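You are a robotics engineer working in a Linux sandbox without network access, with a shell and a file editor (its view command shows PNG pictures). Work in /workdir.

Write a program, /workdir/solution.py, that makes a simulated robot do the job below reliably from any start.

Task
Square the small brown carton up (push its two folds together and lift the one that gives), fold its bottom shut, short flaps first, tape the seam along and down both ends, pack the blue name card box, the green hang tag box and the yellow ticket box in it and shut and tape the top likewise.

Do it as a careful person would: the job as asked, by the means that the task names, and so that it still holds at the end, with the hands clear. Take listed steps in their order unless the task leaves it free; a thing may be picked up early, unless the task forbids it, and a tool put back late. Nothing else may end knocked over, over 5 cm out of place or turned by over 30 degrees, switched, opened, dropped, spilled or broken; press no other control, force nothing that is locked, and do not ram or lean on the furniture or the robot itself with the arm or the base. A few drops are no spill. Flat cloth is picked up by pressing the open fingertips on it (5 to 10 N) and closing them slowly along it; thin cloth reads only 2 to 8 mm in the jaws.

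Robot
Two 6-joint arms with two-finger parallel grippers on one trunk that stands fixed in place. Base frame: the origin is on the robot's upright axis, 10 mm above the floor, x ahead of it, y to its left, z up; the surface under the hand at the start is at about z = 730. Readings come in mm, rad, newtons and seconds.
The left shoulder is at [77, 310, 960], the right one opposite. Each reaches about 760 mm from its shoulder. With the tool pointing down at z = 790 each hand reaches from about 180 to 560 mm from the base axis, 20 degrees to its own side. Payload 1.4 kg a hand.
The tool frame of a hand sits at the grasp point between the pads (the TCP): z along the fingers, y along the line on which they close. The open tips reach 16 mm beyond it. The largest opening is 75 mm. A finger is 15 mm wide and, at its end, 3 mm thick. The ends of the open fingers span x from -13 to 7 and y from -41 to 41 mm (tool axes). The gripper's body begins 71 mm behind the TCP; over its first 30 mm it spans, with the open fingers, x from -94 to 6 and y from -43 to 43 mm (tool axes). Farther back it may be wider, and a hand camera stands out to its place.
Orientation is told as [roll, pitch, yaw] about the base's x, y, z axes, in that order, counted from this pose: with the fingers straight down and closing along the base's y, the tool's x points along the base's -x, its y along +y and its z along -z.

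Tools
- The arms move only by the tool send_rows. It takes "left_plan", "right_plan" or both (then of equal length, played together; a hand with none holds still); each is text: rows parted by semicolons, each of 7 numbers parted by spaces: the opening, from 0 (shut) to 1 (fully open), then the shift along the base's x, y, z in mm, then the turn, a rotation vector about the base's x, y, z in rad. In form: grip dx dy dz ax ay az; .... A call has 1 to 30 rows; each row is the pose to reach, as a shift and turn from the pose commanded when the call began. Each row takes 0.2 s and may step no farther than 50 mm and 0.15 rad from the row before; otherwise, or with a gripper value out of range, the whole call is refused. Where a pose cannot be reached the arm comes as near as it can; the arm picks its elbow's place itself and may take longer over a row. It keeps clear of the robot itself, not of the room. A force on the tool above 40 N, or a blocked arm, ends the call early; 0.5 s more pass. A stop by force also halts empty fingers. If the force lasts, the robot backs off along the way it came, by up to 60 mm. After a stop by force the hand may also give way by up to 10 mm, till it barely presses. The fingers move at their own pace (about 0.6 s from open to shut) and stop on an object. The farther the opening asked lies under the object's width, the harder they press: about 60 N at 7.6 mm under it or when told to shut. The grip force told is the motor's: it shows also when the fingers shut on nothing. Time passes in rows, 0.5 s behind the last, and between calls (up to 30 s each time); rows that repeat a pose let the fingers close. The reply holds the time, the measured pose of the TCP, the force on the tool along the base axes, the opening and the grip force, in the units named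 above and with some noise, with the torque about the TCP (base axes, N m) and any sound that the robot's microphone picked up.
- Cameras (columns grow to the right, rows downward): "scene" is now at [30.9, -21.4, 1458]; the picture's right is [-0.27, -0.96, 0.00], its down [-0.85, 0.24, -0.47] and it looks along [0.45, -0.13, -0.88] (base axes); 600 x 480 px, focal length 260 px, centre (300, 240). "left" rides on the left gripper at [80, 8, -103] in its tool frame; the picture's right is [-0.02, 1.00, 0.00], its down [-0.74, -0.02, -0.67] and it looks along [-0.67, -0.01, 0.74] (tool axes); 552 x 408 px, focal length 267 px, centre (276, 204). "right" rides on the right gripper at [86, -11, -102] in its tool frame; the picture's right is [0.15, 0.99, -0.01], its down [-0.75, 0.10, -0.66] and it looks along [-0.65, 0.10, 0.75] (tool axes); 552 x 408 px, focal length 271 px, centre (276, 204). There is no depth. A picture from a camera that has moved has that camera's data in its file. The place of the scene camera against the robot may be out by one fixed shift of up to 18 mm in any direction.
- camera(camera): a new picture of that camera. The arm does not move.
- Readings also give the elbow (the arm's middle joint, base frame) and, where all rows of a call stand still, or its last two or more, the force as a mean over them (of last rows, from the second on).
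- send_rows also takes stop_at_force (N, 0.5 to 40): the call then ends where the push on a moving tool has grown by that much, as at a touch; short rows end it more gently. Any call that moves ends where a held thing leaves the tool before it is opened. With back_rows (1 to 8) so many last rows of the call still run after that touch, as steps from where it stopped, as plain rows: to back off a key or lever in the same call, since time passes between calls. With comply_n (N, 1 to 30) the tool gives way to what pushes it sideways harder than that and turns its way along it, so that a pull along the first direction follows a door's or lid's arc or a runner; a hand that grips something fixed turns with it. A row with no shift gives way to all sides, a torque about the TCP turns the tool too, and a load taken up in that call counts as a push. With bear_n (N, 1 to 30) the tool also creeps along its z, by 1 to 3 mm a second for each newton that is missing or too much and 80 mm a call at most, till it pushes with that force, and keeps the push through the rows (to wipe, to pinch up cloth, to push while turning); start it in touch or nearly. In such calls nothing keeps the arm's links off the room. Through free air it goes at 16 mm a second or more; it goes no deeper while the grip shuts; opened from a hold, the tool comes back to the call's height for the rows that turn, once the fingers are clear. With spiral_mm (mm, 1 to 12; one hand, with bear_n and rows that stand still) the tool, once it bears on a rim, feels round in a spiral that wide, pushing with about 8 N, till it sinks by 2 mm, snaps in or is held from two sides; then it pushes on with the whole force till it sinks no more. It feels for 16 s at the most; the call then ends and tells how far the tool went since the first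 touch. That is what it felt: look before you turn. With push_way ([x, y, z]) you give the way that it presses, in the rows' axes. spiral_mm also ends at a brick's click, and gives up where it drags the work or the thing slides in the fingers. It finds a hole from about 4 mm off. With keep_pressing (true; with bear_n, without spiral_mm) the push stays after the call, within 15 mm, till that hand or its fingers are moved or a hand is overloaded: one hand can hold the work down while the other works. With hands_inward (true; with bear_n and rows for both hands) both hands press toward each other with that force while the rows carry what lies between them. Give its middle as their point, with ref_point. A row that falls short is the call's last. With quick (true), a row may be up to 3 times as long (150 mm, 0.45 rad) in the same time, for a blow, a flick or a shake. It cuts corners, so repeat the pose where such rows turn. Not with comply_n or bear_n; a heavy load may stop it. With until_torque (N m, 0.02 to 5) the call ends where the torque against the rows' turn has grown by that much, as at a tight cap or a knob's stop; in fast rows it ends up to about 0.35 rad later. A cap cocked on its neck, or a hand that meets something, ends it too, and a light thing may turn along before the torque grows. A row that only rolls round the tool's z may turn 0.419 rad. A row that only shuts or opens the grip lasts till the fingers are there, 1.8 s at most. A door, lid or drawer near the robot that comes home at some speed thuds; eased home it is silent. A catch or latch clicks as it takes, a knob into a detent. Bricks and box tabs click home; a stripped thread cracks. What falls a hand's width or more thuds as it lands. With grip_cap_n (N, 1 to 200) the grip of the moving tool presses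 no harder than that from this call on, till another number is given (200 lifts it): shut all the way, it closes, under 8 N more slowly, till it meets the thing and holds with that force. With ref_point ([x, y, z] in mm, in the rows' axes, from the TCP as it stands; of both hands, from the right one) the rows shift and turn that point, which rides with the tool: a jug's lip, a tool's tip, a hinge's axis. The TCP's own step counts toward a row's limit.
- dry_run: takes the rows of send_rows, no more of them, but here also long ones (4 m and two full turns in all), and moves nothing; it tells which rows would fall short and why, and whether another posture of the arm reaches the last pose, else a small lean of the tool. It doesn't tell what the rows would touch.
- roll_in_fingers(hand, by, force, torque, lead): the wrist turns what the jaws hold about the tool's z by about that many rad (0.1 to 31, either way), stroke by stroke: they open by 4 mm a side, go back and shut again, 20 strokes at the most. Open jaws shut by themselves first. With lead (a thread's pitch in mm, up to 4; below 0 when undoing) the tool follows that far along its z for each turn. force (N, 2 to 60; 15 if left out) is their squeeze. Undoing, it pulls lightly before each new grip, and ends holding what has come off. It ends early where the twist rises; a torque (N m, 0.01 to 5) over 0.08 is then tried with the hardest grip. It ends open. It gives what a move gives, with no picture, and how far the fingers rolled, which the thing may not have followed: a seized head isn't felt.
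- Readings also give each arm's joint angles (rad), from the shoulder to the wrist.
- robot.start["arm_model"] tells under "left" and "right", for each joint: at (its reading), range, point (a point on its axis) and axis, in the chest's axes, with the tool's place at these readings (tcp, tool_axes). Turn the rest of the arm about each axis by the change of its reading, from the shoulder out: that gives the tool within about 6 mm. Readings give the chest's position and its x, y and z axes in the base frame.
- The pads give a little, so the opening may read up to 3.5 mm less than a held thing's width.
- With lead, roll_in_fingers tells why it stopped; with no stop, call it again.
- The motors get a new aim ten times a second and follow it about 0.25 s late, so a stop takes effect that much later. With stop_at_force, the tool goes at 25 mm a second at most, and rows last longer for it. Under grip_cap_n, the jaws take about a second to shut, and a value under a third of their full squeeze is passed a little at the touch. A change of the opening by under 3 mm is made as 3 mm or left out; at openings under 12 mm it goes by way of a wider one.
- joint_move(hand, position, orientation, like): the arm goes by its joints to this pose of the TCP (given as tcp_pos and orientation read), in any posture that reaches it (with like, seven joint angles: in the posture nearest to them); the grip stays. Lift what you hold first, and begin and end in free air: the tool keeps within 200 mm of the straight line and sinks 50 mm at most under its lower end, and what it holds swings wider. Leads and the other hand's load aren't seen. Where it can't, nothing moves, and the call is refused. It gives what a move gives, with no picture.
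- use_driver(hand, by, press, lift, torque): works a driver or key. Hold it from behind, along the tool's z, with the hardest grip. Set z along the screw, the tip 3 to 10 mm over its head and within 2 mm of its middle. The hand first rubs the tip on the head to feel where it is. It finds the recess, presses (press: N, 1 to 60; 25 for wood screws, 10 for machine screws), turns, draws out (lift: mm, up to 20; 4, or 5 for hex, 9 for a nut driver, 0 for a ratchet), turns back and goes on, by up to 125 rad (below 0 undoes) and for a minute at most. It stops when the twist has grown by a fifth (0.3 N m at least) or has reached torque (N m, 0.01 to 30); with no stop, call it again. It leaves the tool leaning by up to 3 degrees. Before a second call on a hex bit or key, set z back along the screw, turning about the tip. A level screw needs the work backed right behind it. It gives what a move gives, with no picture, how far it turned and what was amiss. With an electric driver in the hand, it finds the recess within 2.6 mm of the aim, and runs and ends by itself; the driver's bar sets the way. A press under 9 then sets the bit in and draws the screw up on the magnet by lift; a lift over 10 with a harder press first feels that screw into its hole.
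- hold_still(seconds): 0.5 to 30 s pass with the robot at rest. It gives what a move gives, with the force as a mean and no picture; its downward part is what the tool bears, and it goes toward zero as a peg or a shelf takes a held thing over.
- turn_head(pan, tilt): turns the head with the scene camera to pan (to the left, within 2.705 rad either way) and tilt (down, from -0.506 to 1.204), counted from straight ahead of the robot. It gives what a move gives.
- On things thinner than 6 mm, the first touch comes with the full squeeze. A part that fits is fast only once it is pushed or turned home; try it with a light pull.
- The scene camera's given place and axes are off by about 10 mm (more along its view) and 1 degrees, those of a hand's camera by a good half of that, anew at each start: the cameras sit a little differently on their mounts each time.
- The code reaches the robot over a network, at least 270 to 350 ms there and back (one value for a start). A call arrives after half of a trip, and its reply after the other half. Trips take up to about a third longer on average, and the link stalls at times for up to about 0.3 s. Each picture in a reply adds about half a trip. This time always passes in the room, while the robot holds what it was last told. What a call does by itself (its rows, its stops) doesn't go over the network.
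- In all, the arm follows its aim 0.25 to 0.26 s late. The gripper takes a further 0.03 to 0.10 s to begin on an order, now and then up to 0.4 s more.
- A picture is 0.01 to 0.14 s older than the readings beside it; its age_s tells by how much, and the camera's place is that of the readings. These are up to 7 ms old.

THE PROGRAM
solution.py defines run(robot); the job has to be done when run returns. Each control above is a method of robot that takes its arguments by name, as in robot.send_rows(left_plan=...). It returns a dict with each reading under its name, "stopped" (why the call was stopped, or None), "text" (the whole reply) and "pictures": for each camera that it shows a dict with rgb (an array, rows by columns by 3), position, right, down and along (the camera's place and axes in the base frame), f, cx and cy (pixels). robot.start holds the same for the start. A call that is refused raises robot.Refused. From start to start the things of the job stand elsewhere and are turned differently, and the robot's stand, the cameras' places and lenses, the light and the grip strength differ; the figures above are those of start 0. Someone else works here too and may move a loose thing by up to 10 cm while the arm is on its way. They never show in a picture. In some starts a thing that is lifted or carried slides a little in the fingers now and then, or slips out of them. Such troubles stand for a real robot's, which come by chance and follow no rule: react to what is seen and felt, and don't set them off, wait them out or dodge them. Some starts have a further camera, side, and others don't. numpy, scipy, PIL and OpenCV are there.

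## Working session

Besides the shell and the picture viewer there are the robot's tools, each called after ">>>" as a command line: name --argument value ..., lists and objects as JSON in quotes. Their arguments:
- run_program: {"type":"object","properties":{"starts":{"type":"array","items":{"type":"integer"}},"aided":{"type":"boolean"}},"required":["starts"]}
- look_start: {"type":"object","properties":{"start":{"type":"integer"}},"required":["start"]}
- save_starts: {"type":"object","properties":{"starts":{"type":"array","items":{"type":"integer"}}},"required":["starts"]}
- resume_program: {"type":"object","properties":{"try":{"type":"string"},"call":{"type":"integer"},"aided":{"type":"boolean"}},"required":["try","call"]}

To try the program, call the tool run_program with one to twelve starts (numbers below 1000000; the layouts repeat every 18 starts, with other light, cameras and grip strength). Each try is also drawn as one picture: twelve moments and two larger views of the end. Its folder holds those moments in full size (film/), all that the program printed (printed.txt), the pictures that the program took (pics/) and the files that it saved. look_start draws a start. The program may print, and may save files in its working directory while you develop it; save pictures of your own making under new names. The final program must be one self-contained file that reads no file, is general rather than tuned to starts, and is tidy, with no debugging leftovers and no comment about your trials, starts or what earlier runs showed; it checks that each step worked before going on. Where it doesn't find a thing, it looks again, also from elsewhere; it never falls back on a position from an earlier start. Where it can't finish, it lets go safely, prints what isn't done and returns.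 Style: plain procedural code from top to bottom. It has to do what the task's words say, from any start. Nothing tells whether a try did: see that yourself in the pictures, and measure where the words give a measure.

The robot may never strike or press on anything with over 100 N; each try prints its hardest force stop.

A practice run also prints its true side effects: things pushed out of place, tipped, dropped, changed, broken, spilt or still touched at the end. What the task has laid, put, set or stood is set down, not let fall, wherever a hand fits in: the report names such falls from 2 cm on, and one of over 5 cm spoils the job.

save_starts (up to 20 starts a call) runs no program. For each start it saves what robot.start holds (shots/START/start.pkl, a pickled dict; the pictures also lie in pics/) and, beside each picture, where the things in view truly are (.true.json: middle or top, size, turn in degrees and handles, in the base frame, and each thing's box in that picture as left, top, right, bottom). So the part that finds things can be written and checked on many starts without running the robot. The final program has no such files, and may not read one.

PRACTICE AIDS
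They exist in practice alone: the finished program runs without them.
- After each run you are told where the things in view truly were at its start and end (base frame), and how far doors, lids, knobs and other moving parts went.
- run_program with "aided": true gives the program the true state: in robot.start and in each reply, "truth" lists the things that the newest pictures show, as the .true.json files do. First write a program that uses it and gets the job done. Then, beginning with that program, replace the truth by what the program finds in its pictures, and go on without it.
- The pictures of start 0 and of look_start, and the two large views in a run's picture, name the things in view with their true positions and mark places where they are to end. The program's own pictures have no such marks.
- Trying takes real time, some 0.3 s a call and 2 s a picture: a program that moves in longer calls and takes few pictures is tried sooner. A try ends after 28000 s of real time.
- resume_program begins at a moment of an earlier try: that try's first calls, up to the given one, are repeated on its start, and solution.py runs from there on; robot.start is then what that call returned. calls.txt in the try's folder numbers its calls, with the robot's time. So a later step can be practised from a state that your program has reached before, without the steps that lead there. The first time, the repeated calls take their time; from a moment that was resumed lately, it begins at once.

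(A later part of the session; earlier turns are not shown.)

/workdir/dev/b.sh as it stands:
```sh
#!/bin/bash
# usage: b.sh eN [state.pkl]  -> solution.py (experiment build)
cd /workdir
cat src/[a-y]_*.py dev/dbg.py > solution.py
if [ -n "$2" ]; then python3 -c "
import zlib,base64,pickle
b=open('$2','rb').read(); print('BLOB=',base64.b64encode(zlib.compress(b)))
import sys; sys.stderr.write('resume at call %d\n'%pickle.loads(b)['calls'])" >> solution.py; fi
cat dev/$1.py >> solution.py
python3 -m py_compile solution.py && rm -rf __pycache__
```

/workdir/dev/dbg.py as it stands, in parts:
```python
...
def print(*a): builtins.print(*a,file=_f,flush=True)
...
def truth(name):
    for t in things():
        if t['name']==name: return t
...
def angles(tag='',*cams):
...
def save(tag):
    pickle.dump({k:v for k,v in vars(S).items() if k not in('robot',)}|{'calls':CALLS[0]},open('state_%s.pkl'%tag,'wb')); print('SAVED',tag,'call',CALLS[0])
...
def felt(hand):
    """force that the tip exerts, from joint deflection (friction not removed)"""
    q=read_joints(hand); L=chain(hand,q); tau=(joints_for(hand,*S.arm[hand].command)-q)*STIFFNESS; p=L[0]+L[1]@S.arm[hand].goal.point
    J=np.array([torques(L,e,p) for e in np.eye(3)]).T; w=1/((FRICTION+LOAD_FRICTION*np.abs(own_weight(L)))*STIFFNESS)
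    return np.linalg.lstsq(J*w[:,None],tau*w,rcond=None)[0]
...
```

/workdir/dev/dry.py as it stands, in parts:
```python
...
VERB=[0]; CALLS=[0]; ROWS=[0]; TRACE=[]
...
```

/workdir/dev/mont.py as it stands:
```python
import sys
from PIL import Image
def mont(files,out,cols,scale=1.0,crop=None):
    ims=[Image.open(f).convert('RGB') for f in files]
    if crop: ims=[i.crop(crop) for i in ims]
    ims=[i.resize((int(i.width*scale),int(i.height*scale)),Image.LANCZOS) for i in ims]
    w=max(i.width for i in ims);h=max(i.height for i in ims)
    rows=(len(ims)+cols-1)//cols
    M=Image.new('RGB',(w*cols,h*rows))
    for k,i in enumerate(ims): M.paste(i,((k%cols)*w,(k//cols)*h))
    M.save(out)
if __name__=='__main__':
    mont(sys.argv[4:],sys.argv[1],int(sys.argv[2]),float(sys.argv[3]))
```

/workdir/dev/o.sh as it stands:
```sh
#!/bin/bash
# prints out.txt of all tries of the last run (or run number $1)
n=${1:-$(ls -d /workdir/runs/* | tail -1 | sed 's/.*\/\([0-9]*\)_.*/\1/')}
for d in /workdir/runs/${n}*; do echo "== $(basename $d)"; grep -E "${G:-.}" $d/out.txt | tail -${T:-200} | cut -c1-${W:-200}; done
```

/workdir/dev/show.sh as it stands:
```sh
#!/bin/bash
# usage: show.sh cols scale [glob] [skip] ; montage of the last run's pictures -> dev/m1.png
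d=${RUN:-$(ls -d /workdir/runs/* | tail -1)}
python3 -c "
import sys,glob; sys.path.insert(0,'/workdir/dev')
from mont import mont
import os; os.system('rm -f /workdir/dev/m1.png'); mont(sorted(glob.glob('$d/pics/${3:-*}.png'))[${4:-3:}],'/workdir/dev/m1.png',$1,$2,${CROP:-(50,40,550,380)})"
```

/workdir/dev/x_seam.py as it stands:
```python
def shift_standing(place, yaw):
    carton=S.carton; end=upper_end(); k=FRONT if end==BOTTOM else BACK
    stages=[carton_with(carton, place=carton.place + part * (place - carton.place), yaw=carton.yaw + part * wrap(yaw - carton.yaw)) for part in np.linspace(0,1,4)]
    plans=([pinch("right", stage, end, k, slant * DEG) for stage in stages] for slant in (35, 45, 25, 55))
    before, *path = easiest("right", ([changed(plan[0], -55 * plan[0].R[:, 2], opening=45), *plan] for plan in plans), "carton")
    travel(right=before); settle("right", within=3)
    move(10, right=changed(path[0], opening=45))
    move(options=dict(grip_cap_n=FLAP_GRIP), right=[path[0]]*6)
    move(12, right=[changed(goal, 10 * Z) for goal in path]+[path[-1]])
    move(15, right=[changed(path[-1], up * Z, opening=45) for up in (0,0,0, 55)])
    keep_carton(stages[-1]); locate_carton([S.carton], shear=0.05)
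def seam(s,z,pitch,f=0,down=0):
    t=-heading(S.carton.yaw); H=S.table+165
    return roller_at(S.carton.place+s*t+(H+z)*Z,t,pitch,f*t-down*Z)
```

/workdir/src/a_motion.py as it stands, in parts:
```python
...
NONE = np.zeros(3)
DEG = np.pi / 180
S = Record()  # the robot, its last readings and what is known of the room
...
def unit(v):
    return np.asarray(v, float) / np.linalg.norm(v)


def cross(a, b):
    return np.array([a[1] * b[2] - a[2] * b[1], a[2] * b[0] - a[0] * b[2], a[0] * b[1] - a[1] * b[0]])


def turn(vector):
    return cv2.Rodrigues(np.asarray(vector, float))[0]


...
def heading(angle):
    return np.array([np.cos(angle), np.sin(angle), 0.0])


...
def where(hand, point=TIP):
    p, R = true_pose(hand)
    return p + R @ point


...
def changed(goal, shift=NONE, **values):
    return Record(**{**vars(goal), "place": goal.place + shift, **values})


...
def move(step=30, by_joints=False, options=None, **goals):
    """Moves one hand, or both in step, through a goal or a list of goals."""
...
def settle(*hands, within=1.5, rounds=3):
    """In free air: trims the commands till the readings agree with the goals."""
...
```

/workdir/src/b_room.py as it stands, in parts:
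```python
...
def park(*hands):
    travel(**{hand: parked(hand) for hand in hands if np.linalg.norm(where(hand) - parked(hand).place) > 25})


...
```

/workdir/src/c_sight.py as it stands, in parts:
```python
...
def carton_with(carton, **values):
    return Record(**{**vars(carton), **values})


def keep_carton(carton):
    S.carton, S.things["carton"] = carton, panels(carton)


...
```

```bash
cd /workdir && dev/o.sh
```

```text
== 042_start22
   easiest right [1] of 4 35
## 170 push 418.9 S[384 -95 853] y-85 t90 bbf=15 fbf=11 lbf=88 lw=92 rbf=89 sh=92
       (-5, '0.0', array([ 4.7,  0.5, -1.4])) (4, '0.0', array([-4.5, -0.1, -1.4]))
## 172 push 421.0 S[384 -96 853] y-85 t90 bbf=33 fbf=14 lbf=88 lw=92 rbf=89 sh=92
       (2, '-0.7', array([ 6.3, -0.8, -3.5])) (-4, '0.6', array([-4.8,  0.2, -2. ]))
## 174 push 422.9 S[385 -96 853] y-85 t90 bbf=37 fbf=23 lbf=88 lw=92 rbf=89 sh=92
       (6, '-0.4', array([ 6.8, -1.5, -5.8])) (4, '0.0', array([-6.1, -1. , -2.9]))
## 176 push 424.4 S[385 -96 853] y-85 t90 bbf=38 fbf=25 lbf=88 lw=92 rbf=89 sh=92
       (5, '0.4', array([ 7.1, -1.3, -6. ])) (3, '0.6', array([-6.5, -1.2, -2.7]))
## 178 push 426.3 S[383 -96 853] y-85 t90 bbf=50 fbf=46 ftf=2 lbf=88 lw=92 rbf=89 sh=92
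       (0, '1.0', array([ 5.1, -0.4, -6.4])) (0, '0.9', array([-5.3, -0.7, -3.8]))
## 180 push 428.2 S[379 -96 853] y-85 t90 bbf=63 fbf=66 ftf=5 lbf=88 lw=90 rbf=89 sh=90
       (-5, '1.0', array([ 2.9,  0.7, -6.8])) (-2, '1.0', array([-4.3, -3.1, -3.3]))
## 182 push 430.6 S[378 -96 853] y-85 t90 bbf=80 fbf=78 ftf=5 lbf=89
       (-4, '0.4', array([-0.4,  2.9, -3.9])) (-5, '0.7', array([-2.5, -3.6, -4.5]))
## 184 push 432.7 S[379 -96 853] y-85 t90 bbf=90 fbf=87 ftf=5 lbf=90 lw=87
       (-4, '-0.2', array([-1.7,  3.4, -3. ])) (-5, '0.0', array([-0.7, -3.5, -4.1]))
## 186 push 434.6 S[379 -96 853] y-85 t90 bbf=90 fbf=90 ftf=5 lbf=90 lw=87
       (-3, '-0.7', array([-1.4,  2.2, -3.7])) (-4, '-0.6', array([-0.2, -2.8, -4. ]))
## 189 held 439.0 S[379 -96 853] y-85 t90 bbf=90 fbf=90 ftf=5 lbf=90 lw=87 rbf=90 sh=87
SAVED long call 189
## 198 gun 457.8 S[379 -96 853] y-85 t90 bbf=90 fbf=90 ftf=5 lbf=90 lw=87 rbf=90 sh=87
SAVED gun call 198
## 208 ready 472.8 R[ 489 -260 1007] y-54 t92 S[379 -96 853] y-85 t90 bbf=90 fbf=90 ftf=5 lbf=90 lw=87 rbf=90 sh=87
SAVED ready call 208
```

```bash
cd /workdir
cat >> dev/x_seam.py <<'E'
def rep(tag,*cams):
    angles(tag,*cams); t=-heading(S.carton.yaw); A=np.column_stack([t,cross(Z,t),Z]); o=S.carton.place+(S.table+165)*Z
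    g=truth('red tape gun'); r=''
    if g and 'handles' in g:
        c=np.array(g['centre']); d=unit(c-g['handles'][0]); n=unit(cross(Z,t)-d*(d@cross(Z,t))); x=turn(-np.arctan2(17,94)*n)@d
        r='true %s pitch %.0f'%(((c+141.5*x-50.5*cross(n,x)+OFF-o)@A).round(),np.arctan2(-x[2],-x@t)/DEG)
    print('      roller',((where('right',S.held.roller)-o)@A).round(),r,'F',(felt('right')@A).round(1),'L',((where('left')-o)@A).round(),(felt('left')@A).round(1))
def st(tag,*a,cams=('scene',),step=5,**k): move(step,right=seam(*a,**k)); rep(tag,*cams)
def corner(side,a,pitch,f): return seam(side*(113.5+12*np.cos(a*DEG)),12*np.sin(a*DEG),pitch,-side*f*np.cos(a*DEG),f*np.sin(a*DEG))
OFF=np.array([7,-1,0.])
E
cat dev/x_seam.py > dev/e17.py; cat >> dev/e17.py <<'E'
def main(robot):
    VERB[0]=0; keep_carton(carton_with(S.carton,place=np.array([457,-91,0.]),yaw=-85*DEG)); print(S.table)
    st('near',-140,-48,85); settle('right'); rep('settled','scene','left','right')
    st('touch',-125.5,-48,85,1); st('press',-125.5,-48,85,6); save('press')
    st('up',-125.5,-20,85,6); st('edge',-125.5,0,85,6,cams=('scene','left'))
    move(5,right=[corner(-1,a,85,7) for a in (30,60,90)]); rep('over','scene','left')
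    st('top',-85,12,85,0,10,cams=('scene','left','right')); save('top')
E
dev/b.sh e17 runs/042_start22/state_ready.pkl
```

```text
resume at call 208
```

>>> resume_program --try "042_start22" --call 208 --aided true

```text
start 22: the program ran to its end; ended at 497 s after 22 calls; force stops 0; side effects: small carton back bottom is still touched; small carton front bottom is still touched; order gun is still touched; picture: runs/043_start22/film.png
truly, at the start (base frame, mm): small brown carton middle [332.0, -135.0, 739.0], turned -93.0 degrees; blue name card box middle [216.0, 116.0, 753.0], turned -56.0 degrees; small brown carton inside top [293.0, -133.0, 810.0], turned -93.0 degrees; green hang tag box middle [467.0, 127.0, 753.0], turned -155.0 degrees; yellow ticket box middle [349.0, 198.0, 753.0], turned 151.0 degrees; small brown carton left bottom flap middle [257.0, -91.0, 745.0], turned to 0.0 degrees (shut 90.0, open 0.0); small brown carton front bottom flap middle [251.0, -131.0, 739.0], turned to 0.0 degrees (shut 90.0, open 0.0); small brown carton left wall middle [334.0, -95.0, 745.0], turned to 2.0 degrees (shut 90.0, open 0.0); small brown carton left top flap middle [412.0, -100.0, 745.0], turned to 0.0 degrees (shut 90.0, open 0.0); small brown carton front top flap middle [413.0, -140.0, 739.0], turned to 0.0 degrees (shut 90.0, open 0.0); small brown carton back bottom flap middle [243.0, -270.0, 747.0], turned to 0.0 degrees (shut 90.0, open 0.0); small brown carton back wall middle [324.0, -275.0, 747.0], turned to 178.0 degrees (shut 90.0, open 0.0); small brown carton back top flap middle [405.0, -280.0, 747.0], turned to 0.0 degrees (shut 90.0, open 0.0)
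truly, at the end (base frame, mm): small brown carton middle [379.0, -96.0, 853.0], turned -85.0 degrees; blue name card box middle [216.0, 116.0, 753.0], turned -56.0 degrees; small brown carton inside top [450.0, -90.0, 893.0], turned -85.0 degrees; green hang tag box middle [502.0, 238.0, 753.0], turned 173.0 degrees; yellow ticket box middle [358.0, 264.0, 753.0], turned 174.0 degrees; small brown carton left bottom flap middle [442.0, -17.0, 895.0], turned to 90.0 degrees (shut 90.0, open 0.0); small brown carton front bottom flap middle [414.0, -93.0, 899.0], turned to 90.3 degrees (shut 90.0, open 0.0); small brown carton back bottom flap middle [487.0, -93.0, 899.0], turned to 90.3 degrees (shut 90.0, open 0.0); red tape gun middle [456.0, -219.0, 1059.0], turned -79.0 degrees; small brown carton left wall middle [441.0, 18.0, 853.0], turned to 87.2 degrees (shut 90.0, open 0.0); small brown carton back wall middle [522.0, -90.0, 853.0], turned to 92.8 degrees (shut 90.0, open 0.0); small brown carton front top flap middle [382.0, -96.0, 772.0], turned to 4.7 degrees (shut 90.0, open 0.0); leaflet middle [698.0, -227.0, 870.0], turned -92.0 degrees
truly, parts that move: small brown carton left bottom flap turns from 90 (shut) to 0 (open) degrees: 0 at the start, 0 to 90 on the way, 90 at the end; small brown carton front bottom flap turns from 90 (shut) to 0 (open) degrees: 0 at the start, -1.5 to 90.3 on the way, 90.3 at the end; small brown carton left wall turns from 90 (shut) to 0 (open) degrees: 2 at the start, 2 to 92.4 on the way, 87.2 at the end; small brown carton left top flap turns from 90 (shut) to 0 (open) degrees: 0 at the start, 0 to 0 on the way, 0 at the end; small brown carton front top flap turns from 90 (shut) to 0 (open) degrees: 0 at the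 start, 0 to 5.1 on the way, 4.7 at the end; small brown carton back bottom flap turns from 90 (shut) to 0 (open) degrees: 0 at the start, -1.3 to 90.3 on the way, 90.3 at the end; small brown carton back wall turns from 90 (shut) to 0 (open) degrees: 178 at the start, 87.6 to 178 on the way, 92.8 at the end; small brown carton back top flap turns from 90 (shut) to 0 (open) degrees: 0 at the start, -0.3 to 1.4 on the way, -0 at the end
```

```bash
cd /workdir && W=400 dev/o.sh | sed 's/bbf=90 fbf=90//'; CROP="(0,0,552,408)" dev/show.sh 4 0.7 '*' -8:
```

```text
== 043_start22
740.4971372009642
## 210 near 476.7 R[ 464 -265 1011] y-57 t93 S[379 -96 853] y-85 t90  ftf=5 lbf=90 lw=87 rbf=90 sh=87
      roller [-139.   -0.  -46.] true [-140.   -4.  -40.] pitch 84 F [-0.9  2.   6.5] L [46.  4. -8.] [  1.8   1.2 -13.1]
## 214 settled 478.2 R[ 463 -265 1009] y-60 t92 S[379 -96 853] y-85 t90  ftf=5 lbf=90 lw=87 rbf=90 sh=87
      roller [-139.    1.  -48.] true [-138.   -3.  -42.] pitch 85 F [-0.5 -0.4  4.3] L [46.  4. -8.] [  1.8   1.2 -13.2]
## 216 touch 481.3 R[ 461 -257 1004] y-66 t92 S[379 -96 853] y-85 t90  ftf=5 lbf=90 lw=87 rbf=90 sh=87
      roller [-128.    2.  -52.] true [-131.    1.  -47.] pitch 84 F [ 0.4 -0.6  4.2] L [46.  4. -8.] [  1.8   1.2 -13.1]
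NOTE 217 None ['heard: rip']
## 218 press 483.2 R[ 461 -256 1005] y-66 t92 S[379 -96 853] y-85 t90  ftf=5 lbf=90 lw=87 rbf=90 sh=87
      roller [-124.    2.  -51.] true [-130.    1.  -46.] pitch 84 F [ 5.  -1.5  3.3] L [46.  4. -8.] [  1.8   1.2 -13.2]
SAVED press call 218
NOTE 219 None ['heard: rip, rip']
## 220 up 486.2 R[ 461 -255 1030] y-75 t91 S[379 -96 853] y-85 t90  ftf=5 lbf=90 lw=87 rbf=90 sh=87
      roller [-124.    5.  -26.] true [-129.    1.  -21.] pitch 84 F [ 4.2  4.2 10. ] L [46.  4. -8.] [  1.7   1.2 -13.2]
NOTE 221 None ['heard: rip']
## 223 edge 488.5 R[ 461 -216 1062] y25 t94 S[379 -96 853] y-85 t90  ftf=5 lbf=90 lw=87 rbf=90 sh=87
      roller [-72.  -0.  12.] true [-73. -12.  17.] pitch 91 F [-1.7  4.8  9.1] L [46.  4. -8.] [  1.8   1.2 -13.1]
NOTE 224 None ['heard: rip']
## 226 over 492.3 R[ 458 -234 1057] y-76 t91 S[379 -96 853] y-85 t90  ftf=5 lbf=90 lw=87 sh=87
      roller [-106.   10.    0.] true [-103.    2.    7.] pitch 86 F [-1.8  1.4  0.3] L [46.  4. -8.] [  1.7   1.2 -13.2]
## 230 top 495.5 R[ 456 -219 1059] y-79 t91 S[379 -96 853] y-85 t90  ftf=5 lbf=90 lw=87 sh=87
      roller [-98.   8.   0.] true [-96.   5.   7.] pitch 83 F [ 0.3  0.4 -4.2] L [46.  4. -8.] [  1.7   1.2 -13.2]
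SAVED top call 230
```

View /workdir/dev/m1.png

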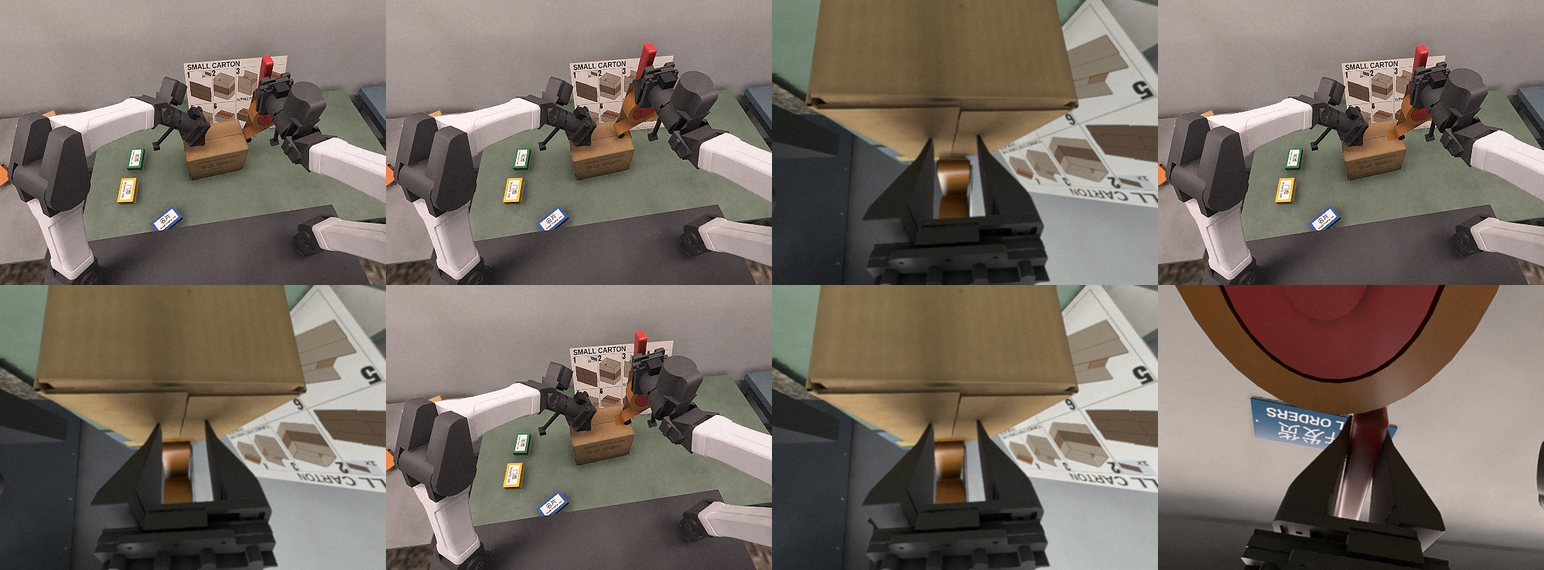

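```bash
cd /workdir
cat dev/x_seam.py > dev/e18.py; cat >> dev/e18.py <<'E'
def main(robot):
    VERB[0]=0
    st('bear',-85,8,85,2,15)
    g=changed(S.arm['left'].goal,push=NONE); move(10,left=[g,changed(g,50*Z+60*Y)]); park('left'); rep('free','scene'); save('free')
    st('a',-40,8,80,2,15); st('b',10,8,70,2,12); st('c',60,8,55,2,8); save('mid'); st('d',100,8,38,2,6); save('end')
    st('e',113,8,35,2,4); st('f',130,8,35,2,1); st('g',128,-15,35,0,2); st('h',125,-35,35,-1,2); st('i',125,-55,35,-1,2); save('down')
    st('j',125,-55,50,0,2); st('k',130,-58,65,0,2); st('l',150,-70,70,1,2); st('m',190,-20,70)
E
python3 dev/dry.py e18 runs/043_start22/state_top.pkl | grep -v roller; dev/b.sh e18 runs/043_start22/state_top.pkl
```

```text
SAVE free calls 3 rows 43
SAVE mid calls 6 rows 97
SAVE end calls 7 rows 117
SAVE down calls 12 rows 143
calls 16 rows 184resume at call 230
```

>>> resume_program --try "043_start22" --call 230 --aided true

```text
start 22: the program ran to its end; ended at 555 s after 31 calls; force stops 0; side effects: order gun is still touched; picture: runs/044_start22/film.png
truly, at the start (base frame, mm): small brown carton middle [332.0, -135.0, 739.0], turned -93.0 degrees; blue name card box middle [216.0, 116.0, 753.0], turned -56.0 degrees; small brown carton inside top [293.0, -133.0, 810.0], turned -93.0 degrees; green hang tag box middle [467.0, 127.0, 753.0], turned -155.0 degrees; yellow ticket box middle [349.0, 198.0, 753.0], turned 151.0 degrees; small brown carton left bottom flap middle [257.0, -91.0, 745.0], turned to 0.0 degrees (shut 90.0, open 0.0); small brown carton front bottom flap middle [251.0, -131.0, 739.0], turned to 0.0 degrees (shut 90.0, open 0.0); small brown carton left wall middle [334.0, -95.0, 745.0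], turned to 2.0 degrees (shut 90.0, open 0.0); small brown carton left top flap middle [412.0, -100.0, 745.0], turned to 0.0 degrees (shut 90.0, open 0.0); small brown carton front top flap middle [413.0, -140.0, 739.0], turned to 0.0 degrees (shut 90.0, open 0.0); small brown carton back bottom flap middle [243.0, -270.0, 747.0], turned to 0.0 degrees (shut 90.0, open 0.0); small brown carton back wall middle [324.0, -275.0, 747.0], turned to 178.0 degrees (shut 90.0, open 0.0); small brown carton back top flap middle [405.0, -280.0, 747.0], turned to 0.0 degrees (shut 90.0, open 0.0)
truly, at the end (base frame, mm): small brown carton middle [382.0, -101.0, 853.0], turned -84.0 degrees; blue name card box middle [216.0, 116.0, 753.0], turned -56.0 degrees; small brown carton inside top [453.0, -93.0, 893.0], turned -84.0 degrees; yellow ticket box middle [358.0, 264.0, 753.0], turned 174.0 degrees; red tape gun middle [431.0, 102.0, 1038.0], turned -77.0 degrees; small brown carton left bottom flap middle [444.0, -21.0, 895.0], turned to 90.0 degrees (shut 90.0, open 0.0); small brown carton left wall middle [442.0, 15.0, 853.0], turned to 87.2 degrees (shut 90.0, open 0.0); small brown carton front bottom flap middle [417.0, -97.0, 899.0], turned to 90.3 degrees (shut 90.0, open 0.0); small brown carton back bottom flap middle [490.0, -96.0, 899.0], turned to 90.3 degrees (shut 90.0, open 0.0); small brown carton back wall middle [525.0, -93.0, 853.0], turned to 92.8 degrees (shut 90.0, open 0.0)
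truly, parts that move: small brown carton left bottom flap turns from 90 (shut) to 0 (open) degrees: 0 at the start, 0 to 90 on the way, 90 at the end; small brown carton front bottom flap turns from 90 (shut) to 0 (open) degrees: 0 at the start, 0 to 90.4 on the way, 90.3 at the end; small brown carton left wall turns from 90 (shut) to 0 (open) degrees: 2 at the start, 2 to 87.2 on the way, 87.2 at the end; small brown carton left top flap turns from 90 (shut) to 0 (open) degrees: 0 at the start, 0 to 0 on the way, 0 at the end; small brown carton front top flap turns from 90 (shut) to 0 (open) degrees: 0 at the start, 0 to 4.8 on the way, 1.2 at the end; small brown carton back bottom flap turns from 90 (shut) to 0 (open) degrees: 0 at the start, 0 to 90.3 on the way, 90.3 at the end; small brown carton back wall turns from 90 (shut) to 0 (open) degrees: 178 at the start, 92.8 to 178 on the way, 92.8 at the end; small brown carton back top flap turns from 90 (shut) to 0 (open) degrees: 0 at the start, 0 to 0 on the way, 0 at the end
```

```bash
cd /workdir && W=400 dev/o.sh | sed 's/ L \[.*//;s/R\[[^]]*\] y[-0-9]* t[0-9]*//'; CROP="(170,80,470,300)" dev/show.sh 5 1 '*scene' 1:
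```

```text
== 044_start22
NOTE 231 None ['heard: rip']
## 232 bear 498.6  S[379 -96 853] y-85 t90 bbf=90 fbf=90 ftf=5 lbf=90 lw=87 sh=87
      roller [-89.   8.  -2.] true [-84.   1.   7.] pitch 85 F [  1.7  -1.1 -11.1]
## 235 free 508.5  S[379 -96 853] y-85 t90 bbf=90 fbf=90 ftf=4 lbf=90 lw=87 rbf=90 sh=87
      roller [-88.   7.  -1.] true [-84.   1.   7.] pitch 85 F [  1.6  -0.8 -10.9]
SAVED free call 235
NOTE 236 None ['heard: rip, rip']
## 237 a 512.5  S[379 -96 853] y-85 t90 bbf=90 fbf=90 ftf=4 lbf=90 lw=87 sh=87
      roller [-33.   3.   1.] true [-29.  -3.   7.] pitch 82 F [ 0.3  2.2 -7. ]
NOTE 238 None ['heard: rip, rip, rip']
## 239 b 517.6  S[380 -96 853] y-85 t90 bbf=90 fbf=90 ftf=4 lbf=90 lw=87 sh=87
      roller [22. -0.  3.] true [23. -3.  7.] pitch 72 F [ 0.7  1.6 -4.5]
NOTE 240 None ['heard: rip, rip, rip']
## 241 c 523.5  S[380 -96 853] y-85 t90 bbf=90 fbf=90 lbf=90 lw=87 sh=87
      roller [79. -4.  4.] true [78. -5.  7.] pitch 58 F [ 1.   1.2 -1.3]
SAVED mid call 241
NOTE 242 None ['heard: rip']
## 243 d 528.8  S[380 -86 862] y-85 t90 bbf=90 fbf=90 lbf=90 lw=87 sh=87
      roller [120.  -4.   4.] true [121.  -6.   6.] pitch 41 F [ 0.8  0.8 -1.3]
SAVED end call 243
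## 245 e 531.3  S[381 -89 853] y-85 t90 bbf=90 fbf=90 lbf=90 lw=87 rbf=90 sh=87
      roller [135.  -2. -17.] true [137.  -5. -16.] pitch 38 F [1.1 0.5 3.5]
## 247 f 533.6  S[381 -89 853] y-85 t90 bbf=90 fbf=90 lbf=90 lw=87 rbf=90 sh=87
      roller [149.  -3.  -1.] true [149.  -3.  -0.] pitch 37 F [0.8 0.3 4.1]
## 249 g 536.2  S[381 -89 853] y-85 t90 bbf=90 fbf=90 lbf=90 lw=87 rbf=90 sh=87
      roller [136.   2. -27.] true [139.   1. -27.] pitch 36 F [-0.2 -0.8  2.5]
## 251 h 538.8  S[381 -91 853] y-85 t90 bbf=90 fbf=90 lbf=90 lw=87 rbf=90 sh=87
      roller [126.   2. -46.] true [128.   3. -45.] pitch 34 F [-0.5 -1.2  2.5]
## 253 i 540.9  S[381 -94 853] y-85 t90 bbf=90 fbf=90 lbf=90 lw=87 rbf=90 sh=87
      roller [124.   2. -65.] true [125.   1. -63.] pitch 34 F [-0.1 -0.8  2.8]
SAVED down call 253
## 255 j 544.5  S[381 -97 853] y-84 t90 bbf=90 fbf=90 lbf=90 lw=87 sh=87
      roller [128.   1. -64.] true [130.   1. -63.] pitch 49 F [ 0.1 -1.2  2.2]
## 257 k 547.7  S[ 382 -101  853] y-84 t90 bbf=90 fbf=90 lbf=90 lw=87 sh=87
      roller [133.   2. -65.] true [135.   2. -63.] pitch 64 F [-0.3 -2.   1.3]
## 259 l 550.2  S[ 382 -101  853] y-84 t90 bbf=90 fbf=90 lbf=90 lw=87 sh=87
      roller [159.   2. -78.] true [160.   1. -76.] pitch 70 F [ 0.2 -1.5  2.3]
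## 261 m 554.3  S[ 382 -101  853] y-84 t90 bbf=90 fbf=90 lbf=90 lw=87 sh=87
      roller [193.  -2. -19.] true [193.  -4. -18.] pitch 70 F [-0.2  1.3  4.4]
```

View /workdir/dev/m1.png

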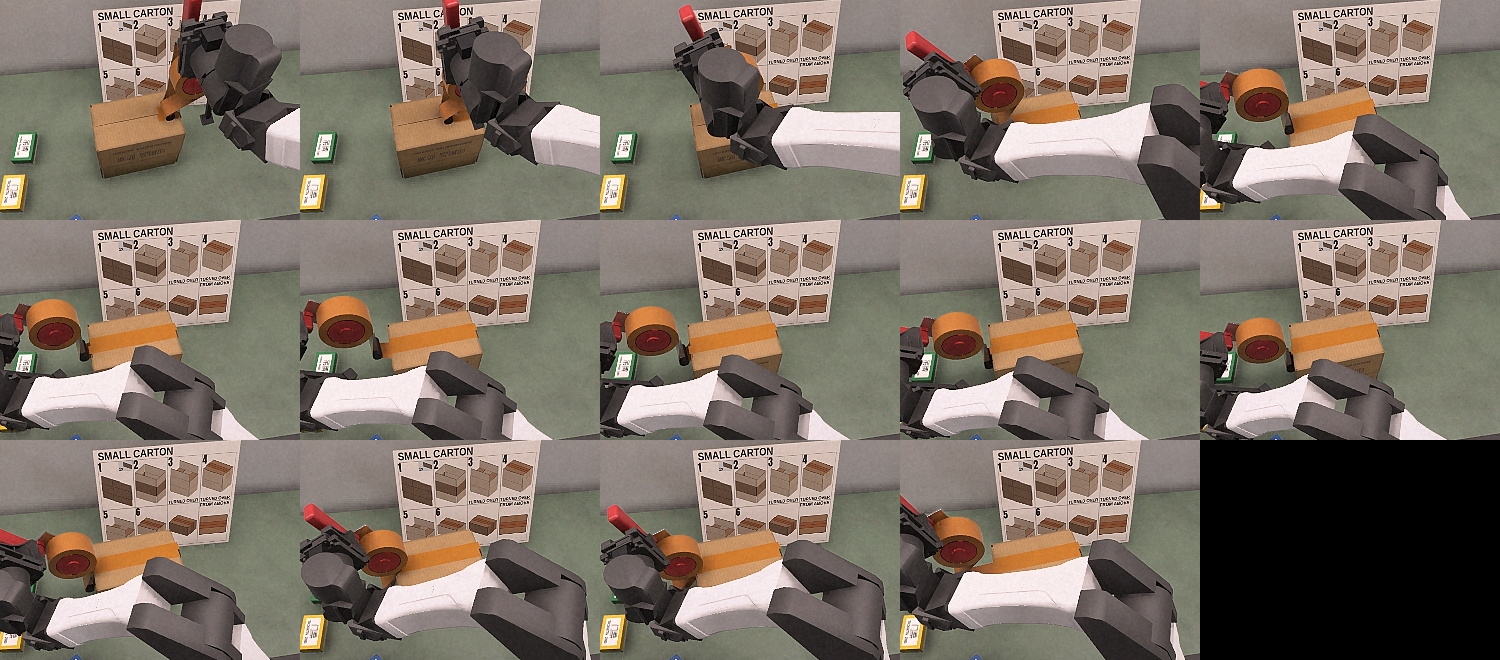

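```bash
cd /workdir
cat dev/x_seam.py > dev/e19.py; cat >> dev/e19.py <<'E'
def main(robot):
    VERB[0]=0; keep_carton(carton_with(S.carton,place=np.array([457,-91,0.]),yaw=-85*DEG))
    move(8,right=seam(-140,-55,80)); settle('right')
    for f in (1,2,3,4,5): st('f%d'%f,-125.5,-55,80,f,cams=())
    st('up',-125.5,-15,80,4,cams=()); st('edge',-124,-3,80,2,cams=()); st('over',-113,4,85,0,4,cams=())
    st('top',-60,2,90,0,6); save('top')
    for p in (105,120,130,140,150,160): st('p%d'%p,-60,2+max(0,p-139)*0.45,p,0,4,step=10)
    st('off',-80,60,120,step=12); st('off2',-180,80,100,step=15)
E
python3 dev/dry.py e19 runs/042_start22/state_ready.pkl | grep -v roller; dev/b.sh e19 runs/042_start22/state_ready.pkl
```

```text
SAVE top calls 10 rows 47
calls 18 rows 110resume at call 208
```

>>> resume_program --try "042_start22" --call 208 --aided true

```text
start 22: the program ran to its end; ended at 518 s after 29 calls; force stops 0; side effects: small carton back bottom is still touched; small carton front bottom is still touched; order gun is still touched; picture: runs/045_start22/film.png
truly, at the start (base frame, mm): small brown carton middle [332.0, -135.0, 739.0], turned -93.0 degrees; blue name card box middle [216.0, 116.0, 753.0], turned -56.0 degrees; small brown carton inside top [293.0, -133.0, 810.0], turned -93.0 degrees; green hang tag box middle [467.0, 127.0, 753.0], turned -155.0 degrees; yellow ticket box middle [349.0, 198.0, 753.0], turned 151.0 degrees; small brown carton left bottom flap middle [257.0, -91.0, 745.0], turned to 0.0 degrees (shut 90.0, open 0.0); small brown carton front bottom flap middle [251.0, -131.0, 739.0], turned to 0.0 degrees (shut 90.0, open 0.0); small brown carton left wall middle [334.0, -95.0, 745.0],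 turned to 2.0 degrees (shut 90.0, open 0.0); small brown carton left top flap middle [412.0, -100.0, 745.0], turned to 0.0 degrees (shut 90.0, open 0.0); small brown carton front top flap middle [413.0, -140.0, 739.0], turned to 0.0 degrees (shut 90.0, open 0.0); small brown carton back bottom flap middle [243.0, -270.0, 747.0], turned to 0.0 degrees (shut 90.0, open 0.0); small brown carton back wall middle [324.0, -275.0, 747.0], turned to 178.0 degrees (shut 90.0, open 0.0); small brown carton back top flap middle [405.0, -280.0, 747.0], turned to 0.0 degrees (shut 90.0, open 0.0)
truly, at the end (base frame, mm): small brown carton middle [379.0, -96.0, 853.0], turned -85.0 degrees; blue name card box middle [216.0, 116.0, 753.0], turned -56.0 degrees; small brown carton inside top [450.0, -90.0, 893.0], turned -85.0 degrees; green hang tag box middle [502.0, 238.0, 753.0], turned 173.0 degrees; yellow ticket box middle [358.0, 264.0, 753.0], turned 174.0 degrees; small brown carton left bottom flap middle [442.0, -17.0, 895.0], turned to 90.1 degrees (shut 90.0, open 0.0); small brown carton front bottom flap middle [414.0, -93.0, 899.0], turned to 90.3 degrees (shut 90.0, open 0.0); small brown carton back bottom flap middle [487.0, -93.0, 899.0], turned to 90.3 degrees (shut 90.0, open 0.0); red tape gun middle [470.0, -342.0, 1123.0], turned 81.0 degrees; small brown carton left wall middle [441.0, 18.0, 853.0], turned to 87.2 degrees (shut 90.0, open 0.0); small brown carton back wall middle [522.0, -90.0, 853.0], turned to 92.8 degrees (shut 90.0, open 0.0); small brown carton right bottom flap middle [459.0, -169.0, 895.0], turned to 90.0 degrees (shut 90.0, open 0.0); small brown carton front top flap middle [382.0, -96.0, 772.0], turned to 4.6 degrees (shut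 90.0, open 0.0); leaflet middle [698.0, -227.0, 870.0], turned -92.0 degrees
truly, parts that move: small brown carton left bottom flap turns from 90 (shut) to 0 (open) degrees: 0 at the start, 0 to 90.1 on the way, 90.1 at the end; small brown carton front bottom flap turns from 90 (shut) to 0 (open) degrees: 0 at the start, 0 to 90.3 on the way, 90.3 at the end; small brown carton left wall turns from 90 (shut) to 0 (open) degrees: 2 at the start, 2 to 87.2 on the way, 87.2 at the end; small brown carton left top flap turns from 90 (shut) to 0 (open) degrees: 0 at the start, 0 to 0 on the way, 0 at the end; small brown carton front top flap turns from 90 (shut) to 0 (open) degrees: 0 at the start, 0 to 4.8 on the way, 4.6 at the end; small brown carton back bottom flap turns from 90 (shut) to 0 (open) degrees: 0 at the start, 0 to 90.3 on the way, 90.3 at the end; small brown carton back wall turns from 90 (shut) to 0 (open) degrees: 178 at the start, 92.8 to 178 on the way, 92.8 at the end; small brown carton back top flap turns from 90 (shut) to 0 (open) degrees: 0 at the start, 0 to 0 on the way, 0 at the end
```

```bash
cd /workdir && cat > dev/t.sh <<'E'
#!/bin/bash
W=400 /workdir/dev/o.sh $1 | sed 's/ L \[.*//;s/R\[[^]]*\] y[-0-9]* t[0-9]*//;s/[a-z]*f=90 *//g;s/lw=[0-9]* *//;s/NOTE [0-9]* None//' | tr '\n' '~' | sed 's/~  *roller/ roller/g' | tr '~' '\n'
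E
chmod +x dev/t.sh; dev/t.sh; CROP="(220,80,550,300)" dev/show.sh 4 1 '*scene' 2:
```

```text
== 045_start22
## 212 f1 480.1  S[379 -96 853] y-85 t90 ftf=5 sh=87 roller [-129.    2.  -57.] true [-129.   -2.  -52.] pitch 80 F [ 0.4 -0.9  3.8]
## 213 f2 481.1  S[379 -96 853] y-85 t90 ftf=5 sh=87 roller [-128.    1.  -56.] true [-130.   -2.  -51.] pitch 79 F [ 1.4 -1.2  3.4]
## 214 f3 482.2  S[379 -96 853] y-85 t90 ftf=5 sh=87 roller [-127.    1.  -57.] true [-131.   -2.  -52.] pitch 79 F [ 2.4 -0.5  4. ]
## 215 f4 483.3  S[379 -96 853] y-85 t90 ftf=5 sh=87 roller [-126.    1.  -57.] true [-131.   -0.  -52.] pitch 79 F [ 3.2 -0.5  4.1]
 ['heard: rip']
## 216 f5 484.4  S[379 -96 853] y-85 t90 ftf=5 sh=87 roller [-125.    1.  -57.] true [-131.   -0.  -52.] pitch 79 F [ 4.  -0.   4.5]
 ['heard: rip']
## 217 up 487.4  S[379 -96 853] y-85 t90 ftf=5 sh=87 roller [-126.    6.  -22.] true [-130.    1.  -17.] pitch 79 F [3.  3.6 9.1]
## 218 edge 489.0  S[379 -96 853] y-85 t90 ftf=5 sh=87 roller [-116.   -2.    0.] true [-117.   -7.    6.] pitch 80 F [0.3 3.3 7.5]
 ['heard: rip']
## 219 over 490.9  S[379 -96 853] y-85 t90 ftf=5 sh=87 roller [-114.    3.    1.] true [-113.   -1.    7.] pitch 84 F [-0.7  2.8  3.5]
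 ['heard: rip']
## 221 top 494.2  S[379 -96 853] y-85 t90 ftf=5 sh=87 roller [-71.  -1.   1.] true [-69.  -5.   8.] pitch 88 F [ 0.6 -0.5 -2.5]
SAVED top call 221
## 223 p105 496.7  S[379 -96 853] y-85 t90 ftf=5 sh=87 roller [-64.  -2.   1.] true [-64.  -7.   7.] pitch 104 F [-1.4  2.3  2. ]
## 225 p120 499.2  S[379 -96 853] y-85 t90 ftf=5 sh=87 roller [-64.  -2.   2.] true [-62.  -5.   8.] pitch 120 F [-2.4  2.5  1.8]
## 227 p130 501.6  S[379 -96 853] y-85 t90 ftf=5 sh=87 roller [-64.  -3.   2.] true [-64.  -6.   7.] pitch 129 F [-2.4  2.2  0.8]
 ['heard: snap']
## 229 p140 503.8  S[379 -96 853] y-85 t90 ftf=5 sh=87 roller [-65.  -3.   3.] true [-64.  -5.   8.] pitch 139 F [-2.   2.1 -0. ]
## 231 p150 506.1  S[379 -96 853] y-85 t90 ftf=5 sh=87 roller [-67.  -4.   7.] true [-67.  -5.  12.] pitch 149 F [ 0.2  0.4 -1.6]
## 233 p160 508.4  S[379 -96 853] y-85 t90 ftf=5 sh=87 roller [-71.  -6.  10.] true [-71.  -8.  16.] pitch 158 F [ 1.2  0.3 -1. ]
## 235 off 514.7  S[379 -96 853] y-85 t90 ftf=5 sh=87 roller [-81.   1.  58.] true [-81.  -2.  63.] pitch 120 F [-1.8  0.6  3.7]
## 237 off2 517.4  S[379 -96 853] y-85 t90 ftf=5 sh=87 roller [-181.    2.   81.] true [-180.   -3.   86.] pitch 99 F [-1.2  0.   3.6]
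```

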